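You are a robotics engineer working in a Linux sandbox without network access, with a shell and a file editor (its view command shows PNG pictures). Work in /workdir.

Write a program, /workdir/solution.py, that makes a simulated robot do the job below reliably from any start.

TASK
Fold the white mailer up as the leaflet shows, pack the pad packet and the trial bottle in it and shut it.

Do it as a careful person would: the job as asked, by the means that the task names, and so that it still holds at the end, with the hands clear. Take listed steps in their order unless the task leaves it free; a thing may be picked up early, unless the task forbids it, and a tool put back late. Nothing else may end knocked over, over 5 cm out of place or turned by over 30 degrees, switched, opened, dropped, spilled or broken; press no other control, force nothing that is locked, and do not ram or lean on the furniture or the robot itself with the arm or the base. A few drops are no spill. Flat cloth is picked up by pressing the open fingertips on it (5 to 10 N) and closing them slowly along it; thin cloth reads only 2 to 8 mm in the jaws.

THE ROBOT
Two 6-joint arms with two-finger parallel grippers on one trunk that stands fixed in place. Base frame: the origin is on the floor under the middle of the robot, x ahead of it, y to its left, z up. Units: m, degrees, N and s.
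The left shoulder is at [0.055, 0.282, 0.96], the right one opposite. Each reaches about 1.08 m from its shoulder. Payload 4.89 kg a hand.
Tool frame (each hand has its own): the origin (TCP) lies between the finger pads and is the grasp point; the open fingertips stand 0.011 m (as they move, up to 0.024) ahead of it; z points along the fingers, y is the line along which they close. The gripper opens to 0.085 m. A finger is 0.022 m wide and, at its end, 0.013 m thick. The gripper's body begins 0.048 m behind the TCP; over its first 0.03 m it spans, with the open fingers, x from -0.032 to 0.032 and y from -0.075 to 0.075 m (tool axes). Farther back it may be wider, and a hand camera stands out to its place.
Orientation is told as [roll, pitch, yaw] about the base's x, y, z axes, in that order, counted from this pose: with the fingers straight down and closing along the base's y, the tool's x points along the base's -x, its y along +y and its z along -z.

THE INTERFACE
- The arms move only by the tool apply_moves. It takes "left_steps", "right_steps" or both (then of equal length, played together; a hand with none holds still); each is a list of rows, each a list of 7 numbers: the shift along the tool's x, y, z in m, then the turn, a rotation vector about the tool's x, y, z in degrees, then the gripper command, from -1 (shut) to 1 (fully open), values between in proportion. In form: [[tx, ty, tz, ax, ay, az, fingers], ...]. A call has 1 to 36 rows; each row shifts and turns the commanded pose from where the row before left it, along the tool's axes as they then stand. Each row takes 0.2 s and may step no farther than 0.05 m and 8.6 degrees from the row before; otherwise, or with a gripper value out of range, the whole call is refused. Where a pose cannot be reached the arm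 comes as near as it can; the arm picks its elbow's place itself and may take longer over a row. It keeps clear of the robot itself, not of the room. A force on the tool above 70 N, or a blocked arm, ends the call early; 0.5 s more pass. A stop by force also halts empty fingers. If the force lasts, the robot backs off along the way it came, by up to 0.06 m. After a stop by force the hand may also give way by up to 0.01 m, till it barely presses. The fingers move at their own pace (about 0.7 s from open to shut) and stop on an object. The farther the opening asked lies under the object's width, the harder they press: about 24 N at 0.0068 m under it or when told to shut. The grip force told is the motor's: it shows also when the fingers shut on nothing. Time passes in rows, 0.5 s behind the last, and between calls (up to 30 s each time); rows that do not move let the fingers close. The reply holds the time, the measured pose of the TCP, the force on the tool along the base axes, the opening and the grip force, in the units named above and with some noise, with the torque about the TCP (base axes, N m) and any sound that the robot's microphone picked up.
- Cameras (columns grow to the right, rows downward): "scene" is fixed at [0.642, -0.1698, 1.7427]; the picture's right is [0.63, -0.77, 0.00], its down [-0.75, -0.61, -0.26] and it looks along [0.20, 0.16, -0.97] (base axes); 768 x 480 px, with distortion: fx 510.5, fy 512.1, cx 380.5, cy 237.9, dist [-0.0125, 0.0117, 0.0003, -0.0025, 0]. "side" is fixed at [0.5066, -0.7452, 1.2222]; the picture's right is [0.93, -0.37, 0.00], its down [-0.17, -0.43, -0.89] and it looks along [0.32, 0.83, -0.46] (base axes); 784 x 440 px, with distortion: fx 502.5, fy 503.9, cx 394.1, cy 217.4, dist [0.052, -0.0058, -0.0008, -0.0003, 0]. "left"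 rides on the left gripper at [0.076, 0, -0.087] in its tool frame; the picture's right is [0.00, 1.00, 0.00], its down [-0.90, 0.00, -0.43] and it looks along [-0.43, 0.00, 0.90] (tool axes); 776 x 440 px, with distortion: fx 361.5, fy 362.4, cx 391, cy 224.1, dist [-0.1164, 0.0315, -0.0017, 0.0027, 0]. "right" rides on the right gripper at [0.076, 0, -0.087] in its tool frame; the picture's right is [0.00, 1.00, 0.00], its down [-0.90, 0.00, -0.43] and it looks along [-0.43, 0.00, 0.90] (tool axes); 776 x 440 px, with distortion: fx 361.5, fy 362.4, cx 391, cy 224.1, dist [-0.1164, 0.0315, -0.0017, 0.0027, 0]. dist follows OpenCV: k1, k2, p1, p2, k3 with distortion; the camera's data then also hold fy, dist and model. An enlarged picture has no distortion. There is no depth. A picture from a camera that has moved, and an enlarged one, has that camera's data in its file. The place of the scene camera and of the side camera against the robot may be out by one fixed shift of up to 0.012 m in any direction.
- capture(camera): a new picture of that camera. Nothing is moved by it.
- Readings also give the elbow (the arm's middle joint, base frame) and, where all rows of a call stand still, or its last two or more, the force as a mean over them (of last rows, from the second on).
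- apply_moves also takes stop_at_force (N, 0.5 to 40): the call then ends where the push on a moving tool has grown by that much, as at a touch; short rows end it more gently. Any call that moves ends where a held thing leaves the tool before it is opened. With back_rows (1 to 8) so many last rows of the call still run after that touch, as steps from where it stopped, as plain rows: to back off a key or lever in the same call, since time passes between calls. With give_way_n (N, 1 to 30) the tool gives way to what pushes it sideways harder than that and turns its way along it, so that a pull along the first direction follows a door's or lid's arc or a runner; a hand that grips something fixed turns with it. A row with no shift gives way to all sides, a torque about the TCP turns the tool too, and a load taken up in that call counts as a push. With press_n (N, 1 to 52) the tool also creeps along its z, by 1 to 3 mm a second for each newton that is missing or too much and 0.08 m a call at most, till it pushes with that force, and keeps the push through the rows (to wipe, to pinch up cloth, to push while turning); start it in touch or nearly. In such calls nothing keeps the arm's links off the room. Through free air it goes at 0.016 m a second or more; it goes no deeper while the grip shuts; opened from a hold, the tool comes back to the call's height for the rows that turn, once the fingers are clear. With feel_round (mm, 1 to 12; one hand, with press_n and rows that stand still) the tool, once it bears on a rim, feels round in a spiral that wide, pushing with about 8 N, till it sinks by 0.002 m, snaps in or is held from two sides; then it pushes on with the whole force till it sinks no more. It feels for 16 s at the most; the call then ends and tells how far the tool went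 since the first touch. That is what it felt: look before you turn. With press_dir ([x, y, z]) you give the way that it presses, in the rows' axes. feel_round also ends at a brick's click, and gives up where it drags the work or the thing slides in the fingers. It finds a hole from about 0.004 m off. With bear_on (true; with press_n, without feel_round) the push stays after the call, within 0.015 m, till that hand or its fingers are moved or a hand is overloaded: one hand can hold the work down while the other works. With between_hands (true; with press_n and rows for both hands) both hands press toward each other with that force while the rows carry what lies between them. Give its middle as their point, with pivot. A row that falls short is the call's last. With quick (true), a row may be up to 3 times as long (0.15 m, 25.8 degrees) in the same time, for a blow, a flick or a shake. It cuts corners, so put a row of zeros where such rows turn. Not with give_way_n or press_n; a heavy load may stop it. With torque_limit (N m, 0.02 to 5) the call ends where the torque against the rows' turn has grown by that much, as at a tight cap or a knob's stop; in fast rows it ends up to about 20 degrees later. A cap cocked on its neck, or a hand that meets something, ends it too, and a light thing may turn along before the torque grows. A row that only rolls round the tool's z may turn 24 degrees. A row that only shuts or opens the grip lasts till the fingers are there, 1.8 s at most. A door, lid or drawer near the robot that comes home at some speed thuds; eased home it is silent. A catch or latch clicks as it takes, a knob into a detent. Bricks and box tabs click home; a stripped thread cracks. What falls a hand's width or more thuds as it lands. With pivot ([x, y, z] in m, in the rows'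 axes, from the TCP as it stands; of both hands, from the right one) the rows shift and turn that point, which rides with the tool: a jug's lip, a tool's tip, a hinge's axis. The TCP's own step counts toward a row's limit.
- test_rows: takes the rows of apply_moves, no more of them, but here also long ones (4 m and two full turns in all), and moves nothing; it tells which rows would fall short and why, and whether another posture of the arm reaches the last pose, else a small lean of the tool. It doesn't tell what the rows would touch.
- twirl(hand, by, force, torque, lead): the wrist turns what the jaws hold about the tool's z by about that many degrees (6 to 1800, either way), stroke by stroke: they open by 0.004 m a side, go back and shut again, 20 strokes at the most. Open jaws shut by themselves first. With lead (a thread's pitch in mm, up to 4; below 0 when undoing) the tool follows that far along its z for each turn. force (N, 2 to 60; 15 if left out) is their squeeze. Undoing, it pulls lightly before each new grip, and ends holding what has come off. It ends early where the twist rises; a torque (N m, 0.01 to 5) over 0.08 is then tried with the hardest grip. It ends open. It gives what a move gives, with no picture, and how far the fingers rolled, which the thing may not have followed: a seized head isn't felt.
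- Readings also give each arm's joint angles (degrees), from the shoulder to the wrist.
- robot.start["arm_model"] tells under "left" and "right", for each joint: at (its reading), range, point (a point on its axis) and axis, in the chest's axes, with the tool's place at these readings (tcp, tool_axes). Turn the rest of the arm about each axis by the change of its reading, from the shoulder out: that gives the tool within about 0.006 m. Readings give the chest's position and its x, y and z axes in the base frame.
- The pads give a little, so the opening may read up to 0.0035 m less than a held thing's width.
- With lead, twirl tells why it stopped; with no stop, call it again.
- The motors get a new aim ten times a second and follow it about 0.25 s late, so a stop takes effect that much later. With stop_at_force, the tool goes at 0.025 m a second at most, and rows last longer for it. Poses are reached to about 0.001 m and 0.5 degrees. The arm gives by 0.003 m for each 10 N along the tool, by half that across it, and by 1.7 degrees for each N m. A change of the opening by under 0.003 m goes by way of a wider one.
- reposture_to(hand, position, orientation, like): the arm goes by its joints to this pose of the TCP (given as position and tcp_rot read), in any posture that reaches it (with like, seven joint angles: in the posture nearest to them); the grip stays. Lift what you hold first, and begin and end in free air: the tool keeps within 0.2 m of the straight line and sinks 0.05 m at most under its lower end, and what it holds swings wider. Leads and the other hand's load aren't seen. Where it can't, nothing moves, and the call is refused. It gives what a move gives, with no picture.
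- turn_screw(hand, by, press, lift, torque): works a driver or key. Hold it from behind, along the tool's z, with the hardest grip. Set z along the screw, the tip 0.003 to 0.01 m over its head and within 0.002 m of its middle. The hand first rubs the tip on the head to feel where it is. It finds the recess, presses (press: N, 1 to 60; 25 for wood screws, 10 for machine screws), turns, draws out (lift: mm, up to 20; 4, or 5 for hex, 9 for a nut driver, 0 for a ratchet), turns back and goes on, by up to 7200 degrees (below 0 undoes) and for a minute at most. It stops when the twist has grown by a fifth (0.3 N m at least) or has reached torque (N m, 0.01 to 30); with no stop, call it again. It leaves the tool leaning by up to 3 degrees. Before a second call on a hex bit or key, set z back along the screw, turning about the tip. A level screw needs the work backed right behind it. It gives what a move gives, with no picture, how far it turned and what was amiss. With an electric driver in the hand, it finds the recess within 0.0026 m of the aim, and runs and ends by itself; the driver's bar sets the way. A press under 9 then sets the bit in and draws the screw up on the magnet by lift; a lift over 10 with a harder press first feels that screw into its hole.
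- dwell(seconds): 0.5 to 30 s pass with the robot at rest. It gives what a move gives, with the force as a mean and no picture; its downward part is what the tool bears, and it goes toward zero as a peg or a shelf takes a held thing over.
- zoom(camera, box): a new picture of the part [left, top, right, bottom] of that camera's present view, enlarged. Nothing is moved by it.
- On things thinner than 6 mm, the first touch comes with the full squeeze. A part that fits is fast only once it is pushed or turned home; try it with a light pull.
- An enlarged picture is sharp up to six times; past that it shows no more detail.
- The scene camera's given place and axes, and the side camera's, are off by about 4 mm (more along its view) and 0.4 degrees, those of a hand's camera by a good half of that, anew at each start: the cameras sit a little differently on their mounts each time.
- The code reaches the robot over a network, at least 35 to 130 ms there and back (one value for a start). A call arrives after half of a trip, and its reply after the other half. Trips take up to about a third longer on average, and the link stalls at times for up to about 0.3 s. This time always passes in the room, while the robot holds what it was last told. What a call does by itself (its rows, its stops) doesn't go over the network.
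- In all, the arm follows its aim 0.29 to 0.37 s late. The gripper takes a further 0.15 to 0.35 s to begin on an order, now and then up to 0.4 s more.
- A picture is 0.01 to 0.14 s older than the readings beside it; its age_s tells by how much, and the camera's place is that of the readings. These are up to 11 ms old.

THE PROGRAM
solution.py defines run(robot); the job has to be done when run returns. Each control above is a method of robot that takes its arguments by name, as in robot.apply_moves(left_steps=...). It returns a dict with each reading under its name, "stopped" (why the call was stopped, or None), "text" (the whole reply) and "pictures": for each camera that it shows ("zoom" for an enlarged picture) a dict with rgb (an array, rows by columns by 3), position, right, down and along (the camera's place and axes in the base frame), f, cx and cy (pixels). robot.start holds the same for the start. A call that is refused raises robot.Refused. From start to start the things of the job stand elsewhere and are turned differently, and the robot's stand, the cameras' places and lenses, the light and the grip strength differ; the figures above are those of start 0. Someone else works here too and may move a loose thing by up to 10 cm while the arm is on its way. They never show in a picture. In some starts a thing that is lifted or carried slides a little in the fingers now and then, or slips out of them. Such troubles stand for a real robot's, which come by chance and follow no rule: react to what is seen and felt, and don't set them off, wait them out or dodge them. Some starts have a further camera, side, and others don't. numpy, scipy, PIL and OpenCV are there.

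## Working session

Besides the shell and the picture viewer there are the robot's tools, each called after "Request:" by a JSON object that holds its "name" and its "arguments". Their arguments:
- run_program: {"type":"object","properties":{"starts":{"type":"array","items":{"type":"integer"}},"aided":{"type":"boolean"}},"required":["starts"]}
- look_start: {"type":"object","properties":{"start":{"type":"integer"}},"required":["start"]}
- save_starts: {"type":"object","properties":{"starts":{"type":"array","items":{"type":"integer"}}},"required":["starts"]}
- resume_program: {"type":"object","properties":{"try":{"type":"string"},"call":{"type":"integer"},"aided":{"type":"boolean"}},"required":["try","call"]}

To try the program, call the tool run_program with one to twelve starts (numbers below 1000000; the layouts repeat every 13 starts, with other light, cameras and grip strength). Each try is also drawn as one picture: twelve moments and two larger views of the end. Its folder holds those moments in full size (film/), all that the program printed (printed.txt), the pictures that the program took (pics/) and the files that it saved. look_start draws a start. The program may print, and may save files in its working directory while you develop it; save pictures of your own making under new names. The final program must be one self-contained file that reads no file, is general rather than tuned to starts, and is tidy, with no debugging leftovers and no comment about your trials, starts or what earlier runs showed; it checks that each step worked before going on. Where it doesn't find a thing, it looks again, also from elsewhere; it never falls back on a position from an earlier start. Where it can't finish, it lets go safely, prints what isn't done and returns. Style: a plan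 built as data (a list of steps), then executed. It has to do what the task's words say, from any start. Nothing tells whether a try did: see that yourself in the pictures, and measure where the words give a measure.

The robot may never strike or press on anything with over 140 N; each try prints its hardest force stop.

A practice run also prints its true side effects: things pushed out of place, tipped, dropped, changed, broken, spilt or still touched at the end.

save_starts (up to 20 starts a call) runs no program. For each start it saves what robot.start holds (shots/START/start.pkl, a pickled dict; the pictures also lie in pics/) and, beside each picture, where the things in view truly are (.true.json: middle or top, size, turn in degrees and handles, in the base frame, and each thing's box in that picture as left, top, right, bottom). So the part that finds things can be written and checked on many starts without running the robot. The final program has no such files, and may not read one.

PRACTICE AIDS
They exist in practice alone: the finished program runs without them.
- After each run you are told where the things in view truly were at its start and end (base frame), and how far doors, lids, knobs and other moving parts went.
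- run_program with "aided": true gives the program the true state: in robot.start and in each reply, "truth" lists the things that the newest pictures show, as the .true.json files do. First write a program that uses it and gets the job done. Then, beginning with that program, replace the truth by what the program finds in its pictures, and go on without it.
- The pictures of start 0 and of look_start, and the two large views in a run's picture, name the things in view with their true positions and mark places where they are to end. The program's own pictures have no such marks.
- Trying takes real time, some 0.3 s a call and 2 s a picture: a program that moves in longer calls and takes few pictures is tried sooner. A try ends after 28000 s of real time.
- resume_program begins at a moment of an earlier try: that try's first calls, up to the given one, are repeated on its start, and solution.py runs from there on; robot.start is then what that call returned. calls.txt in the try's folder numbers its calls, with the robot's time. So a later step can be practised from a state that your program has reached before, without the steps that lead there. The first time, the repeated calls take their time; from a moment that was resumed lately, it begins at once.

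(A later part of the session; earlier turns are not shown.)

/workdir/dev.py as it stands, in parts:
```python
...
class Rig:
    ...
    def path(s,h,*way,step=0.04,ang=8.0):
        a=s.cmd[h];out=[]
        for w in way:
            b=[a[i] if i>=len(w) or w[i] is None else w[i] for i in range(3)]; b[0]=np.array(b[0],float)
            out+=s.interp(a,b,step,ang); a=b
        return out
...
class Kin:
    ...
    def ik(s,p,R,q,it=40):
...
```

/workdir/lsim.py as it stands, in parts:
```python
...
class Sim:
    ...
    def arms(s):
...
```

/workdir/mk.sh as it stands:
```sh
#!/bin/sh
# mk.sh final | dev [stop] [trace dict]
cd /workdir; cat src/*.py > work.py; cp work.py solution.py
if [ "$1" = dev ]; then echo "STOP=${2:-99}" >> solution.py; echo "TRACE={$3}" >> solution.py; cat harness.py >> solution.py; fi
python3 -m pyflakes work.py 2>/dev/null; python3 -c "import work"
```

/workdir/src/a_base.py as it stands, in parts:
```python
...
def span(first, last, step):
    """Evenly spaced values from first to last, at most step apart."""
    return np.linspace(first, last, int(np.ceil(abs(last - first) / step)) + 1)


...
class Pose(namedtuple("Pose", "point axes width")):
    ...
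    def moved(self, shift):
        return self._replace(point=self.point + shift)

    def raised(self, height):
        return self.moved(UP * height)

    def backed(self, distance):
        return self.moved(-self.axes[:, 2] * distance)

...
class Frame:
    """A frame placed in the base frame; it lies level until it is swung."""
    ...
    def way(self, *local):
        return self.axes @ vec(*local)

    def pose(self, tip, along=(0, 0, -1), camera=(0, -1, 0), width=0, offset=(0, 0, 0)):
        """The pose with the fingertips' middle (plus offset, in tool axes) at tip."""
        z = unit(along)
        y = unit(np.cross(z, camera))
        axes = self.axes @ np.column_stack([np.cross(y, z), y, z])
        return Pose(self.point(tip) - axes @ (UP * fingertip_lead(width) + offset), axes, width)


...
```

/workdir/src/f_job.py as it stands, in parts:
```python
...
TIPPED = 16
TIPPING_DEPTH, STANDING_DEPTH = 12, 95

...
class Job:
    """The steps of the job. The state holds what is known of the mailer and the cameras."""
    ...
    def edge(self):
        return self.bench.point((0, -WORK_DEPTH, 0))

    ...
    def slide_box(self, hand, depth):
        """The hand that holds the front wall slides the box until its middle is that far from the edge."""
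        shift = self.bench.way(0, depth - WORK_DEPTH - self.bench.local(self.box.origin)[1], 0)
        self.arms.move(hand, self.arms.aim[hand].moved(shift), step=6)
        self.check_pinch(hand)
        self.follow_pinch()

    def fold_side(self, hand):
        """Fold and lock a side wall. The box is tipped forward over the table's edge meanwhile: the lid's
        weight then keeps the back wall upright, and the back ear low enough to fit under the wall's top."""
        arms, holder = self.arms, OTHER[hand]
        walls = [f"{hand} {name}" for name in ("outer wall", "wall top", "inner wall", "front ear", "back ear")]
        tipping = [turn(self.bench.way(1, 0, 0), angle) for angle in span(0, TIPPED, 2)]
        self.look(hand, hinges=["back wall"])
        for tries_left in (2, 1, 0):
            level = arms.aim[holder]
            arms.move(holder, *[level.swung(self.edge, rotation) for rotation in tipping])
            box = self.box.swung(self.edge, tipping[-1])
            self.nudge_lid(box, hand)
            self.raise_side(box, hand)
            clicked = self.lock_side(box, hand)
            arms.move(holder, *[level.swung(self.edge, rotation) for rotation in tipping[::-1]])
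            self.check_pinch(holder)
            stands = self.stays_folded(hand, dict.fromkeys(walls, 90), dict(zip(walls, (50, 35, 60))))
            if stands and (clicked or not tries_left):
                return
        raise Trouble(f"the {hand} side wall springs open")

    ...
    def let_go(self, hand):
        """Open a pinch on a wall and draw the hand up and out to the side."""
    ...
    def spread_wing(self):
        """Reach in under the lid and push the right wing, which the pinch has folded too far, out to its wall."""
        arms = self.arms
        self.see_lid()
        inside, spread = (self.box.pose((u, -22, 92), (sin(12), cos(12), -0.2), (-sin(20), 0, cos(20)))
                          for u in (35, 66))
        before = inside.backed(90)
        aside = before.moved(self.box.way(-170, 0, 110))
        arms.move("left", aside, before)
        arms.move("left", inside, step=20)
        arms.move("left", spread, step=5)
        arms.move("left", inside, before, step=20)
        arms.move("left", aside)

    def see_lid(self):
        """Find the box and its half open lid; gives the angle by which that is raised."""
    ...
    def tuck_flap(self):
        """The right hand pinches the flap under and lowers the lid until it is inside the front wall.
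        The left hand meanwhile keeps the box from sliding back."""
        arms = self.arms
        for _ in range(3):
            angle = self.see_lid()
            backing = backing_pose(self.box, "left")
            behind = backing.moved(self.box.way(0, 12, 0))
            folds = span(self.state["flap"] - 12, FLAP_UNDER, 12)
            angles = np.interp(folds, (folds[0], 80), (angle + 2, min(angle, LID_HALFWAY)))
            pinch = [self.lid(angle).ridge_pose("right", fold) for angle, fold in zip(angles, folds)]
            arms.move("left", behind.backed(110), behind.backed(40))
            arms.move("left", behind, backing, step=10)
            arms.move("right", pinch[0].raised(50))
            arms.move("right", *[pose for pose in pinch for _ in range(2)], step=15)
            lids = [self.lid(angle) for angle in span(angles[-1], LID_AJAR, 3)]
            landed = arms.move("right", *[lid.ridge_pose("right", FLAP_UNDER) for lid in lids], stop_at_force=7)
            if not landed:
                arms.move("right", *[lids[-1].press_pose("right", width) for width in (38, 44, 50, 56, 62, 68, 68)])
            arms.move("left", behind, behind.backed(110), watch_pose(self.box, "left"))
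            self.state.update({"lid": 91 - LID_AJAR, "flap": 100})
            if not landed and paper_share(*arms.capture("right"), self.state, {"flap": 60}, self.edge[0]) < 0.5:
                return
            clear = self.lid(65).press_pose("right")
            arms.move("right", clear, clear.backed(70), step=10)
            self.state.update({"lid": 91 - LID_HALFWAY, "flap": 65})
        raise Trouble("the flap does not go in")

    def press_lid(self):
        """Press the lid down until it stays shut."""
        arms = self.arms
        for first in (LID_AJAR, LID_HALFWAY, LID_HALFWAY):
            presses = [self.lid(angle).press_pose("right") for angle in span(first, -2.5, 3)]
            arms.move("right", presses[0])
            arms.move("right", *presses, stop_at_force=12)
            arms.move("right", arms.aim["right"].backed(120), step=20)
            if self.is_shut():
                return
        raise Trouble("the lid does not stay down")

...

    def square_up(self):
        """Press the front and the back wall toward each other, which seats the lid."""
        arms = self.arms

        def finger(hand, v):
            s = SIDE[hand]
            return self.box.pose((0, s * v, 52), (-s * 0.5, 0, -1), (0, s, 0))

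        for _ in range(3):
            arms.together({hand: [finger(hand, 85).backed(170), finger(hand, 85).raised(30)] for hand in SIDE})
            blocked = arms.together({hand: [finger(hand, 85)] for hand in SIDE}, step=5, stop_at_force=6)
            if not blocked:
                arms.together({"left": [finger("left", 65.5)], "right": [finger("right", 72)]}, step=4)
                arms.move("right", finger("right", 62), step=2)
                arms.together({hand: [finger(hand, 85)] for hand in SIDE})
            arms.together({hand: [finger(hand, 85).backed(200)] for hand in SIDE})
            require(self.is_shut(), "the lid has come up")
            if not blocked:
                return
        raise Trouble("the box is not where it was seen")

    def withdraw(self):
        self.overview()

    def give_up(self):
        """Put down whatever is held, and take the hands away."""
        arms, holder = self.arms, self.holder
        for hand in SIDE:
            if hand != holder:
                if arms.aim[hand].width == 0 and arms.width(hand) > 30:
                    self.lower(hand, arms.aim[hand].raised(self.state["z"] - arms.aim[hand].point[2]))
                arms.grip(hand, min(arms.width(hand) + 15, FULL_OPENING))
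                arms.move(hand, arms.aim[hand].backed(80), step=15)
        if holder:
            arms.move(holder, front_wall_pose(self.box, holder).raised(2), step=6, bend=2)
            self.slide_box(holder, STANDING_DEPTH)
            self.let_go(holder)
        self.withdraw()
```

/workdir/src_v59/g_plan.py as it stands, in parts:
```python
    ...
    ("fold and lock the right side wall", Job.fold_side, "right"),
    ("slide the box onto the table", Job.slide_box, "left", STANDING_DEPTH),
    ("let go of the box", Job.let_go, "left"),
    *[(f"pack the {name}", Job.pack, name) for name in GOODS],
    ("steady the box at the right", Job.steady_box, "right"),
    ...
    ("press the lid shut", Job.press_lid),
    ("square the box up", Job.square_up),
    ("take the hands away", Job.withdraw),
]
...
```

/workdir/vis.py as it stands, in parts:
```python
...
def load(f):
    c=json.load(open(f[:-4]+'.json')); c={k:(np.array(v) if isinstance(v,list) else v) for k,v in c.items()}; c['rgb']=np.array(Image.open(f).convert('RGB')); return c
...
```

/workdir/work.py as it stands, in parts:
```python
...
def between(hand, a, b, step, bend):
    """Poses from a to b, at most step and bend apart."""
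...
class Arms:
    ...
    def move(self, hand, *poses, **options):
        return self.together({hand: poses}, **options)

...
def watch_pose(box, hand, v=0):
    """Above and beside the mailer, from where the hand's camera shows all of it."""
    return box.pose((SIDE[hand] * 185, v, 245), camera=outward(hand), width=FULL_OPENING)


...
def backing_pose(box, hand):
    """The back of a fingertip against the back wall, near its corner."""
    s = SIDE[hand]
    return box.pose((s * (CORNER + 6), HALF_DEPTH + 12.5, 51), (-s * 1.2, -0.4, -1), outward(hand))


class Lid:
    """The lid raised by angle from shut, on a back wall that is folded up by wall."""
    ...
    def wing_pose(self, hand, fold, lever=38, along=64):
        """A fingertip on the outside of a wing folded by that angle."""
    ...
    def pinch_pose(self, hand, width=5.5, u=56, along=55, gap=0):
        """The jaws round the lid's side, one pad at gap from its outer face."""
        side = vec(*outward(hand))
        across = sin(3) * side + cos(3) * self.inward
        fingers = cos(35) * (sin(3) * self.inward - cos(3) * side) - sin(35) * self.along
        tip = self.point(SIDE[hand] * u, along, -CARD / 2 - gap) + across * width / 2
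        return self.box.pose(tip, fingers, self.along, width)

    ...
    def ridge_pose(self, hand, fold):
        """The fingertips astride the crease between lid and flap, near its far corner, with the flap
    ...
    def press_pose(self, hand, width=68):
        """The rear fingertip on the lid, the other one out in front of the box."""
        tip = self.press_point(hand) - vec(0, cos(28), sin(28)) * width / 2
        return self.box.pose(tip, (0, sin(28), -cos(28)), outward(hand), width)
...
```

```bash
cd /workdir; cat dev.py; cat tmp/blk.py; cat sum.py
```

```text
import numpy as np, time, json, pickle
np.set_printoptions(suppress=True)
from scipy.spatial.transform import Rotation as Rot
R0=np.diag([-1.,1.,-1.])
def rpy2R(a): return Rot.from_euler('xyz',a,degrees=True).as_matrix()@R0
def R2rpy(R): return Rot.from_matrix(R@R0.T).as_euler('xyz',degrees=True)
def rot(axis,deg):
    a=np.array(axis,float); return Rot.from_rotvec(a/np.linalg.norm(a)*np.radians(deg)).as_matrix()
def Rz(d): return rot([0,0,1],d)
def A(*x): return np.array(x,float)
def G(w): return float(np.clip(w/0.085*2-1,-1,1))
def tipz(w):
    y=0.037-(0.0854-w)/2
    return 0.011+np.sqrt(0.0575**2-y*y)-0.044
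SH={'left':'L','right':'R','front':'F','back':'B','outer':'o','inner':'i','wall':'w','top':'t','ear':'e','lid':'lid','wing':'wg','tuck':'tuck','flap':''}
class Rig:
    def __init__(s,robot):
        s.r=robot; s.last=robot.start; s.cmd={}; s.T={}; s.n=0
        for h in('left','right'):
            s.sync(h); s.cmd[h][2]=s.last[h+'_width'] if s.last[h+'_width']>0.004 else 0
        s.take(robot.start); st=pickle.load(open('/workdir/shots/0/start.pkl','rb')); s.kin={h:Kin(st,h) for h in('left','right')}
        if robot.start['t']>0:
            import glob,os
            num=lambda f:np.array(os.path.basename(f)[:-4].split('_'),float)
            k=num(s.key(robot.start))
            f=min(glob.glob('/workdir/states/*.pkl'),key=lambda f:(round(np.linalg.norm((num(f)-k)/[0.03*k[0]+1,0.004,0.004])/2),-os.path.getmtime(f)))
            s.cmd,s.T,s.cams,s.mem,s.n=pickle.load(open(f,'rb'))
        else: s.cams={k:dict(v,rgb=np.zeros(v['rgb'].shape[:2]+(0,))) for k,v in robot.start['pictures'].items()}; s.mem={}
    def key(s,r): return '/workdir/states/%.1f_%.3f_%.3f.pkl'%(r['t'],r['left_position'][0],r['right_position'][0])
    def mark(s,tag=''):
        s.take(s.r.dwell(seconds=0.5)); s.n+=1
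        pickle.dump((s.cmd,s.T,s.cams,s.mem,s.n),open(s.key(s.last),'wb')); print('MARK',tag,'t=%.1f'%s.last['t'])
    def take(s,r):
        s.last=r if 'left_position' in r else s.last
        s.fresh=set()
        tr=r.get('truth') or []
        if isinstance(tr,dict): tr=tr['things']
        for t in tr: s.T[t['name']]=t; s.fresh.add(t['name'])
    def meas(s,h): return np.array(s.last[h+'_position']),rpy2R(s.last[h+'_tcp_rot'])
    def sync(s,h):
        p,R=s.meas(h); s.cmd[h]=[p,R,s.cmd[h][2] if h in s.cmd else 0.085]
    def F(s,h): return np.array(s.last[h+'_ft_force'])
    def angles(s):
        return ' '.join(''.join(SH[w] for w in n.split()[2:])+'=%.0f'%s.T[n]['now'] for n in sorted(s.fresh) if abs(s.T[n].get('now',0))>0.5 and not(s.mem.get('tray') and abs(s.T[n]['now']-90)<4 and n.split()[-2:][0] in('outer','inner','wall','front','back') and len(n.split())==5))
    def look(s,cams=('scene',),tag=''):
        fr=set()
        for c in cams:
            s.take(s.r.capture(camera=c)); s.n+=1; fr|=s.fresh
        s.fresh=fr; m=s.T.get('white mailer',{})
        print(tag,'#%d'%s.n,m.get('centre'),m.get('yaw'),m.get('tilt'),s.angles())
    def frame(s):
        m=s.T['white mailer']; return A(m['centre'][0],m['centre'][1],0.74),Rz(m['yaw'])
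    def interp(s,a,b,step=0.04,ang=8.0,n=None):
        rv=Rot.from_matrix(a[1].T@b[1]).as_rotvec()
        if n is None: n=max(1,int(np.ceil(max(np.linalg.norm(b[0]-a[0])/step,np.degrees(np.linalg.norm(rv))/ang)-1e-9)))
        return [[a[0]+(b[0]-a[0])*k/n,a[1]@Rot.from_rotvec(rv*k/n).as_matrix(),b[2]] for k in range(1,n+1)]
    def rows(s,h,path):
        out=[];p,R,_=s.cmd[h]
        for q,Q,w in path:
            out.append([*map(float,R.T@(q-p)),*map(float,np.degrees(Rot.from_matrix(R.T@Q).as_rotvec())),G(w)]); p,R=q,Q
        return out
    def play(s,left=None,right=None,**kw):
        P={h:list(p) for h,p in(('left',left),('right',right)) if p}
        n=max(len(p) for p in P.values())
        for p in P.values(): p+=[p[-1]]*(n-len(p))
        for h,p in P.items():
            q=np.delete(s.last[h+'_joint angles'],2)
            for j,(a,b,_) in enumerate(p):
                q,e=s.kin[h].ik(a,b,q)
                pts=s.kin[h].fk(q)[2][3:]; c=np.hypot(np.maximum(0,s.mem.get('edge',0.591)-pts[:,0]),np.maximum(0,pts[:,2]-0.74)).min()
                if c<0.09: raise RuntimeError('WRIST LOW %s row %d c=%.3f'%(h,j,c))
                if e>0.002: raise RuntimeError('UNREACH %s row %d/%d %s %s e=%.3f'%(h,j,n,np.round(a,3),np.round(q),e))
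        for i in range(0,n,36):
            r=s.r.apply_moves(**{h+'_steps':s.rows(h,p[i:i+36]) for h,p in P.items()},**kw); s.n+=1
            s.take(r)
            for h,p in P.items(): s.cmd[h]=list(p[i:i+36][-1])
            short=[k+': '+str(r[k]) for k in r if 'reach' in k or 'short' in str(r[k])[:300] and k not in('text','truth')]
            if short:
                print('SHORT',s.n,short)
                raise RuntimeError('short')
            if r['stopped'] or 'press_n' in kw:
                for h in P: s.sync(h)
            known=("mean force",'position','tcp_rot','ft_force','ft_torque','width','grasp_force','joint angles','elbow','axes',"z of")
            for k in r:
                if k not in('t','text','stopped','truth','pictures') and not k.endswith(known) and not k.startswith('stopped'): print('  NOTE',s.n,k,':',r[k])
            if r['stopped'] and 'held thing' in r['stopped']:
                import re
                j=i+int(re.search(r'row (\d+)',r['stopped']).group(1))-1; print('  (left the tool, row %d/%d)'%(j+1,n))
                return s.play(**{h:s.interp(s.cmd[h],p[j])+p[j+1:] for h,p in P.items()},**kw)
            if r['stopped']:
                if 'stop_at_force' not in kw: raise RuntimeError('STOP %d %s'%(s.n,r['stopped']))
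                break
        return r
    def path(s,h,*way,step=0.04,ang=8.0):
        a=s.cmd[h];out=[]
        for w in way:
            b=[a[i] if i>=len(w) or w[i] is None else w[i] for i in range(3)]; b[0]=np.array(b[0],float)
            out+=s.interp(a,b,step,ang); a=b
        return out
    def trip(s,h,*way,step=0.045,ang=8.0):
        "like path, but turns the way that keeps joint 6 in range"
        k=s.kin[h]; a=s.cmd[h]; out=[]; qa,_=k.ik(a[0],a[1],np.delete(s.last[h+'_joint angles'],2))
        for b in way:
            b=[a[i] if i>=len(b) or b[i] is None else b[i] for i in range(3)]
            qb=k.solve(b[0],b[1]); n=max(1,int(np.ceil(np.linalg.norm(b[0]-a[0])/step)))
            while True:
                Rs=[a[1]]+[k.fk(qa+(qb-qa)*i/n)[1] for i in range(1,n)]+[b[1]]
                if max(Rot.from_matrix(x.T@y).magnitude() for x,y in zip(Rs,Rs[1:]))<np.radians(ang): break
                n+=1
            out+=[[a[0]+(b[0]-a[0])*i/n,Rs[i],b[2]] for i in range(1,n+1)]; a,qa=b,qb
        return out
    def to(s,h,*way,**kw): return s.play(**{h:s.trip(h,*way)},**kw)
    def go(s,h,*way,step=0.04,ang=8.0,**kw): return s.play(**{h:s.path(h,*way,step=step,ang=ang)},**kw)
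    def st(s,h,tag=''):
        p,R=s.meas(h); print(tag,h,'t',s.last['t'],'p',p,'err',np.round((p-s.cmd[h][0])*1000,1),'rot',s.last[h+'_tcp_rot'],'F',s.last[h+'_ft_force'],'w',s.last[h+'_width'])

class Kin:
    def __init__(s,start,h):
        m=start['arm_model'][h]; idx=[0,1,3,4,5,6]
        C=np.array(start['chest position'])
        s.at=np.array(m['at'])[idx]; s.rng=np.array(m['range'])[idx]
        s.pt=np.array(m['point'])[idx]+C; s.ax=np.array(m['axis'])[idx]; s.ax/=np.linalg.norm(s.ax,axis=1)[:,None]
        s.p=np.array(m['tcp'])+C; s.R=np.array(m['tool_axes']).T
    def fk(s,q):
        R=np.eye(3);t=np.zeros(3);pts=[];axs=[]
        for i in range(6):
            pts.append(R@s.pt[i]+t); axs.append(R@s.ax[i])
            Q=Rot.from_rotvec(s.ax[i]*np.radians(q[i]-s.at[i])).as_matrix()
            t=t+R@(s.pt[i]-Q@s.pt[i]); R=R@Q
        return R@s.p+t,R@s.R,np.array(pts),np.array(axs)
    def ik(s,p,R,q,it=40):
        q=np.array(q,float)
        for _ in range(it):
            P,Q,pts,axs=s.fk(q)
            e=np.r_[p-P,0.3*Rot.from_matrix(R@Q.T).as_rotvec()]
            if np.linalg.norm(e)<2e-4: break
            J=np.r_[np.cross(axs,P-pts).T,0.3*axs.T]
            d=np.degrees(J.T@np.linalg.solve(J@J.T+1e-4*np.eye(6),e))
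            q=np.clip(q+d*min(1,20/abs(d).max()),s.rng[:,0],s.rng[:,1])
        return q,np.linalg.norm(e)
    def solve(s,p,R):
        for q6 in(0,120,-120):
            q,e=s.ik(p,R,[0,30,90,120,90,q6],100)
            if e<0.001: return q
        raise RuntimeError('no ik %s %s'%(p,np.round(q)))
def px(c,p):
    d=np.array(p)-c['position']; z=d@c['along']
    return c['cx']+c['f']*(d@c['right'])/z, c['cy']+c['f']*(d@c['down'])/z, c['f']/z
def zoom(g,cam,p,half=0.1,tag=''):
    c=g.r.start['pictures'][cam] if 'cams' not in g.__dict__ else g.cams[cam]
    x,y,k=px(c,p); half*=k; H,W=c['rgb'].shape[:2]
    r=g.r.zoom(camera=cam,box=[int(max(0,x-half*1.7)),int(max(0,y-half)),int(min(W,x+half*1.7)),int(min(H,y+half))]); g.take(r); g.n+=1
    m=g.T.get('white mailer',{})
    print(tag,'z#%d'%g.n,m.get('centre'),m.get('yaw'),m.get('tilt'),g.angles())
    return r
def Rzy(z,y):
    z=A(*z)/np.linalg.norm(z); y=A(*y); y=y-z*(y@z); y/=np.linalg.norm(y); return np.array([np.cross(y,z),y,z]).T
import sys; sys.path.insert(0,'/workdir')
import numpy as np, itertools, mujoco, work as W
from lsim import *
s=Sim(0.59,(0.685,0,-90),{'wall':90,'ear':90,'top':90,'wing':89}); m,d=s.m,s.d
def put(h,p):
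    d.joint(h).qpos[:]=[*(p.point/1000),*Rot.from_matrix(p.axes).as_quat(scalar_first=True)]
    for k in 'ab': d.joint(h+k+'1').qpos[0]=wq(p.width/1000); d.joint(h+k+'2').qpos[0]=-wq(p.width/1000)
def ik(h,p,home):
    q=s.kin[h].at.copy()
    for b in W.between(h,home,p,60,15): q,e=s.kin[h].ik(b.point/1000,b.axes,q)
    s.q[h]=q; return e,q
G=lambda h:[g for g in range(m.ngeom) if m.geom(g).name.startswith(h+':')]
def dist(A,B): return min((mujoco.mj_geomDistance(m,d,i,j,0.06,None) or 0.06,m.geom(i).name,m.geom(j).name) for i in A for j in B if np.linalg.norm(d.geom_xpos[i]-d.geom_xpos[j])-m.geom_rbound[i]-m.geom_rbound[j]<0.06)
card=[m.geom(n).id for n in P]
for a,b,c,z in [(.3,.25,.25,50),(.3,.15,.25,56),(.4,.15,.2,56),(.5,.1,.2,56),(.5,.15,.3,56),(.6,.15,.3,56),(.45,.12,.35,58),(.55,.12,.35,58),(.7,.12,.35,58)]:
  out=[9,9,0,0,0]; nm=['','']
  for x,y,yaw in((685,0,-90),(685,15,-100),(685,-15,-82),(785,15,-100),(785,-15,-82),(785,15,-82),(685,15,-82)):
    box=W.Frame(x,y,740,yaw); d.joint('box').qpos[:]=[x/1000,y/1000,0.74075,np.cos(np.radians(yaw/2)),0,0,np.sin(np.radians(yaw/2))]
    p=box.pose((0,53.5+1.5+6,z),(a,-b,-1),(-c,1,0),offset=(-6,0,-5)); put('left',p)
    e,q=ik('left',p.moved(box.way(0,12,60)),W.watch_pose(box,'left')); out[4]=max(out[4],e)
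    e,q=ik('left',p,W.watch_pose(box,'left')); out[2]=max(out[2],e); out[3]=max(out[3],abs(q[5]))
    for be,fold in((57,45),(45,80),(45,116)):
        r=W.Lid(box,be,89).ridge_pose('right',fold); put('right',r); ik('right',r,W.watch_pose(box,'right'))
        d.joint('lid').qpos[0]=np.radians(90-be); d.joint('tuck flap').qpos[0]=np.radians(fold); s.arms()
        for i,v in enumerate((dist(G('left'),G('right')),dist([g for g in G('left') if 'pad' not in m.geom(g).name],card))):
            if v[0]<out[i]: out[i]=v[0]; nm[i]=v[1:]
  print(a,b,c,z,'LR %.0f card %.1f ik %.1f q6 %.0f ikup %.1f'%(out[0]*1e3,out[1]*1e3,out[2]*1e3,out[3],out[4]*1e3),nm)
import sys,glob,re
# per run: calls per step vs the usual, stops, forces, failures
for run in sorted(glob.glob('/workdir/runs/%03d_*'%int(sys.argv[1]))):
    try: L=open(run+'/log.txt').read().split('\n')
    except OSError: continue
    step=-1; ev={}; fits={}; worst=(0,)
    for l in L:
        m=re.match(r'== (\d+)',l)
        if m: step=int(m[1]); continue
        e=None
        if l.startswith('   stop'): e='left' if 'held thing' in l else 'touch' if 'changed' in l else l[8:60]
        if l.startswith('   force'): e='F%.0f'%max(abs(float(x)) for x in re.findall(r'-?\d+\.\d*',l))
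        if l.startswith('   share') and float(l.split()[1])>0.25: e='sh'+l.split()[1]
        if l.startswith('FAILED'): e=l[:90]
        m=re.match(r'   fit #(\d+) q=([\d.]+).*err \[(.*?)\]',l)
        if m: fits.setdefault(step,{}); k=fits[step].get(m[1]); fits[step][m[1]]=max(k or (0,),(float(m[2]),[float(x) for x in m[3].split()]))
        if e and not (step in(9,13) and (e=='left' or e[0]=='F' and e[1].isdigit() and int(e[1:])<40)): ev.setdefault(step,[]).append(e)
    for st,F in fits.items():
        for q,er in F.values():
            if st>1 and (max(map(abs,er[:2]))>3.5 or abs(er[2])>1.8 or q<0.42): ev.setdefault(st,[]).append('q%.2f%s'%(q,[round(x) for x in er]))
    print(run.split('/')[-1][4:],'looks',''.join(str(min(9,len(fits.get(i,[])))) for i in range(33)),' '.join('%d:%s'%(k,','.join(v)) for k,v in sorted(ev.items()) if k<int((sys.argv[2:]or[99])[0])).replace(', ',' '))
```

```bash
cd /workdir; cat > tmp/reach.py <<'E'
import sys; sys.path.insert(0,'/workdir')
import numpy as np, pickle, work as W
from dev import Kin
st=pickle.load(open('/workdir/shots/0/start.pkl','rb')); kin={h:Kin(st,h) for h in W.SIDE}
def xmax(h,f,y=0,yaw=-90):
    "largest box x at which the pose f(box) is reached"
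    box=W.Frame(685,y,740,yaw); q=kin[h].at.copy()
    for b in W.between(h,W.watch_pose(box,h),f(box),60,15): q,e=kin[h].ik(b.point/1000,b.axes,q)
    for x in range(685,1000,5):
        p=f(W.Frame(x,y,740,yaw)); q,e=kin[h].ik(p.point/1000,p.axes,q,80)
        if e>0.001: return x
    return 1000
if __name__=='__main__':
  B=lambda b:W.backing_pose(b,'left').moved(b.way(0,12,0))
  for n,h,f in [('behind','left',B),('b40','left',lambda b:B(b).backed(40)),('b110','left',lambda b:B(b).backed(110)),
    ('side','left',lambda b:B(b).moved(b.way(-50,0,10))),('side2','left',lambda b:B(b).moved(b.way(-110,-50,60))),
    ('watch','left',lambda b:W.watch_pose(b,'left')),('watch60','left',lambda b:W.watch_pose(b,'left',60)),
    ('sq','right',lambda b:b.pose((0,85,52),(-.5,0,-1),(0,1,0))),('sq200','right',lambda b:b.pose((0,85,52),(-.5,0,-1),(0,1,0)).backed(200)),
    ('pinch','right',lambda b:W.Lid(b,92,87).pinch_pose('right')),('pinchready','right',lambda b:W.Lid(b,92,87).pinch_pose('right',36,125,90,6).backed(60)),
    ('wing','left',lambda b:W.Lid(b,92,87).wing_pose('left',-25).backed(90)),
    ('ridge','right',lambda b:W.Lid(b,55,89).ridge_pose('right',45).raised(50)),('ridge2','right',lambda b:W.Lid(b,45,89).ridge_pose('right',118)),('press','right',lambda b:W.Lid(b,65,89).press_pose('right').backed(70)),
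    ('aloft','left',lambda b:b.pose((-45,0,255),camera=(-1,0,0))),
    ]:
    print(n,[xmax(h,f,y,yaw) for y,yaw in((0,-90),(20,-96),(-20,-84),(-20,-96),(20,-84))])
E
python3 tmp/reach.py
```

```text
behind [825, 795, 855, 790, 860]
b40 [815, 785, 850, 780, 855]
b110 [800, 760, 840, 755, 840]
side [830, 795, 865, 790, 870]
side2 [875, 835, 920, 835, 920]
watch [910, 895, 920, 885, 935]
watch60 [850, 835, 865, 820, 875]
sq [850, 860, 815, 875, 830]
sq200 [840, 860, 685, 870, 685]
pinch [900, 930, 870, 935, 865]
pinchready [905, 950, 855, 950, 855]
wing [890, 830, 945, 835, 945]
ridge [875, 850, 900, 880, 875]
ridge2 [935, 910, 960, 935, 935]
press [990, 960, 1000, 990, 995]
aloft [845, 850, 840, 835, 860]
```

```bash
cd /workdir; cat > tmp/r2.py <<'E'
from reach import *
for x in (685,770):
 for yaw in (-100,-95,-90,-85,-80):
  out=[]
  for y in (-25,0,25):
    box=W.Frame(x,y,740,yaw); h='right'; q=kin[h].at.copy(); a=W.watch_pose(box,h)
    p=box.pose((0,85,52),(-.5,0,-1),(0,1,0))
    for t in (p.backed(170),p.raised(30),p,p.backed(200)):
        for b in W.between(h,a,t,60,15): q,e=kin[h].ik(b.point/1000,b.axes,q)
        a=t; out.append('%4.0f%s'%(q[5],'!' if e>1e-3 else ' '))
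    out.append('|')
  print(x,yaw,*out)
E
cd tmp; python3 r2.py
```

```text
685 -100 -164  -157  -157  -165  | -162  -155  -155  -163  | -159  -153  -153  -160  |
685 -95 -169  -163  -163  -170  | -167  -160  -160  -168  | -165  -158  -158  -166  |
685 -90 -174  -168  -168  -175! | -172  -166  -166  -173  | -170  -164  -164  -171  |
685 -85 -175! -173  -173  -175! | -175! -171  -171  -175! | -175  -169  -169  -175! |
685 -80 -175! -175! -175! -175! | -175! -175! -175! -175! | -175! -174  -174  -175! |
770 -100 -164  -159  -159  -165  | -162  -157  -157  -163  | -160  -155  -155  -161  |
770 -95 -170  -164  -164  -171  | -168  -162  -162  -169  | -166  -160  -160  -167  |
770 -90 -175  -169  -169  -175! | -173  -167  -167  -174  | -171  -165  -165  -172  |
770 -85 -175! -174  -174  -175! | -175! -172  -172  -175! | -175! -170  -170  -175! |
770 -80 -175! -175! -175! -175! | -175! -175! -175! -175! | -175! -175! -175! -175! |
```

```bash
cd /workdir; sed -n '/^== 2 /,/^== 4 /p' runs/061_start136/log.txt | cut -c1-170; for s in 5 107 114 116 131 133 136 140; do grep -h "^END" runs/061_start$s/log.txt; done
```

```text
== 2 put the pad packet out of the way  call 24 t=27.9 real=52 drift [-0.5  0.8 -1.2] [-2.1 -0.1 -0.3] w 85.4 85.4
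   saw scene trial bottle [ 793.1 -192.9] [-1.3  0.5] -0.1
   saw scene pad packet [724.6 424.3] [ 0.5 -0.2] 0.8
== 3 put the trial bottle out of the way  call 29 t=32.6 real=62 drift [2.5 1.9 0.8] [-2.6 -0.9 -0.8] w 85.4 85.4
   saw scene trial bottle [ 793.1 -192.8] [-1.4  0.6] 0.3
   saw scene pad packet [724.5 424.2] [ 0.5 -0.1] 0.6
   saw right trial bottle [ 793.5 -193.4] [-0.8  0.3] 0.5
   force 38 [ 0.5 -0.1  0.3] [ 0.5  0.4 21.8]
   stop 39 stopped in row 1 (right hand): the held thing left the tool; the commanded pose is now the measured one
   stop 41 stopped in row 6 (right hand): the force on the tool changed by as much as was asked; the commanded pose now l
   saw right trial bottle [ 823.2 -226.5] [-0.9  0.1] 0.0
   saw right trial bottle [ 823.3 -226.5] [-0.9  0.2] 0.3
   saw scene trial bottle [ 795.7 -376.8] [-0.3  2.2] 0.0
   saw scene pad packet [724.6 424.2] [ 0.5 -0.1] 0.6
== 4 lay the blank ready and grasp its front wall  call 59 t=73.2 real=122 drift [2.3 1.4 0.7] [0.9 0.3 1.1] w 85.4 85.0
END LBe=90 LFe=90 Liw=91 Llidwg=89 Low=90 Lwt=89 RBe=90 RFe=90 Riw=91 Rlidwg=89 Row=90 Rwt=89 {'pad packet': array([-34.1,   3.7,  10.9]), 'trial bottle': array([37.1,  1.3, 11.9])}
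END LBe=90 LFe=90 Liw=91 Llidwg=89 Low=90 Lwt=88 RBe=90 RFe=90 Riw=91 Rlidwg=89 Row=90 Rwt=88 {'pad packet': array([-35.3,  -0.5,  11. ]), 'trial bottle': array([35.7,  2.3, 12. ])}
END LBe=90 LFe=90 Liw=91 Llidwg=89 Low=90 Lwt=88 RBe=90 RFe=90 Riw=92 Rlidwg=89 Row=90 Rwt=88 {'pad packet': array([-35.7,   3.3,  10.9]), 'trial bottle': array([39.3,  4. , 11.9])}
END LBe=90 LFe=90 Liw=92 Llidwg=89 Low=90 Lwt=88 RBe=90 RFe=90 Riw=92 Rlidwg=89 Row=90 Rwt=87 {'pad packet': array([-36. ,   0.1,  11.1]), 'trial bottle': array([39.1,  1.6, 12.1])}
END LBe=90 LFe=90 Liw=90 Llidwg=89 Low=90 Lwt=89 RBe=90 RFe=90 Riw=91 Rlidwg=89 Row=90 Rwt=89 {'pad packet': array([-34.2,   2.6,  11. ]), 'trial bottle': array([38.8,  1.8, 12. ])}
END LBe=90 LFe=90 Liw=90 Llidwg=89 Low=90 Lwt=89 RBe=90 RFe=90 Riw=91 Rlidwg=91 Row=90 Rwt=88 {'pad packet': array([-35.2,   2.1,  11. ]), 'trial bottle': array([37.8,  0.8, 12. ])}
```

View /workdir/runs/061_start136/film.png

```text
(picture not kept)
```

```bash
cd /workdir; cp -r src src_v61; python3 - <<'E'
p='src/f_job.py'; s=open(p).read()
a=s.index("    def square_up(self):"); b=s.index("    def withdraw(self):")
s=s[:a]+s[b:]
s=s.replace('''            behind = backing.moved(self.box.way(0, 12, 0))
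''','''            behind = backing.moved(self.box.way(0, 10, 0))
            aside = behind.moved(self.box.way(-110, -15, 60))
''').replace('''arms.move("left", behind.backed(110), behind.backed(40))
            arms.move("left", behind, backing, step=10)''','''arms.move("left", aside)
            arms.move("left", behind, step=20)
            arms.move("left", backing, step=5)''').replace('''behind, behind.backed(110), watch_pose''','''behind, aside, watch_pose''')
s=s.replace("span(first, -2.5, 3)","span(first, -2, 3)")
s=s.replace("TIPPING_DEPTH, STANDING_DEPTH = 12, 95","TIPPING_DEPTH, FARTHEST = 12, 765")
s=s.replace('''    def fold_side(self, hand):''','''    def stand_box(self, hand):
        """Slide the box onto the table, no farther than the arms reach round it, and let go."""
        self.slide_box(hand, np.clip(FARTHEST - self.edge[0], 76, 95))
        self.let_go(hand)

    def fold_side(self, hand):''')
s=s.replace('''            self.slide_box(holder, STANDING_DEPTH)
            self.let_go(holder)
''','''            self.stand_box(holder)
''')
open(p,'w').write(s)
p='src/g_plan.py'; s=open(p).read()
s=s.replace('''    ("slide the box onto the table", Job.slide_box, "left", STANDING_DEPTH),
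    ("let go of the box", Job.let_go, "left"),
''','''    ("stand the box on the table", Job.stand_box, "left"),
''').replace('''    ("square the box up", Job.square_up),
''','')
open(p,'w').write(s)
E
./mk.sh final; python3 - <<'E'
import sys; sys.path.insert(0,'/workdir/tmp')
from reach import *
B=lambda b:W.backing_pose(b,'left').moved(b.way(0,10,0))
for f in (B,lambda b:B(b).moved(b.way(-110,-15,60)),lambda b:B(b).moved(b.way(-55,-7,30))): print([xmax('left',f,y,yaw) for y,yaw in((0,-90),(20,-96),(-20,-84),(-20,-96),(20,-84),(0,-100))])
E
```

```text
[825, 795, 855, 790, 860, 770]
[845, 800, 890, 800, 890, 770]
[835, 800, 875, 795, 875, 775]
```

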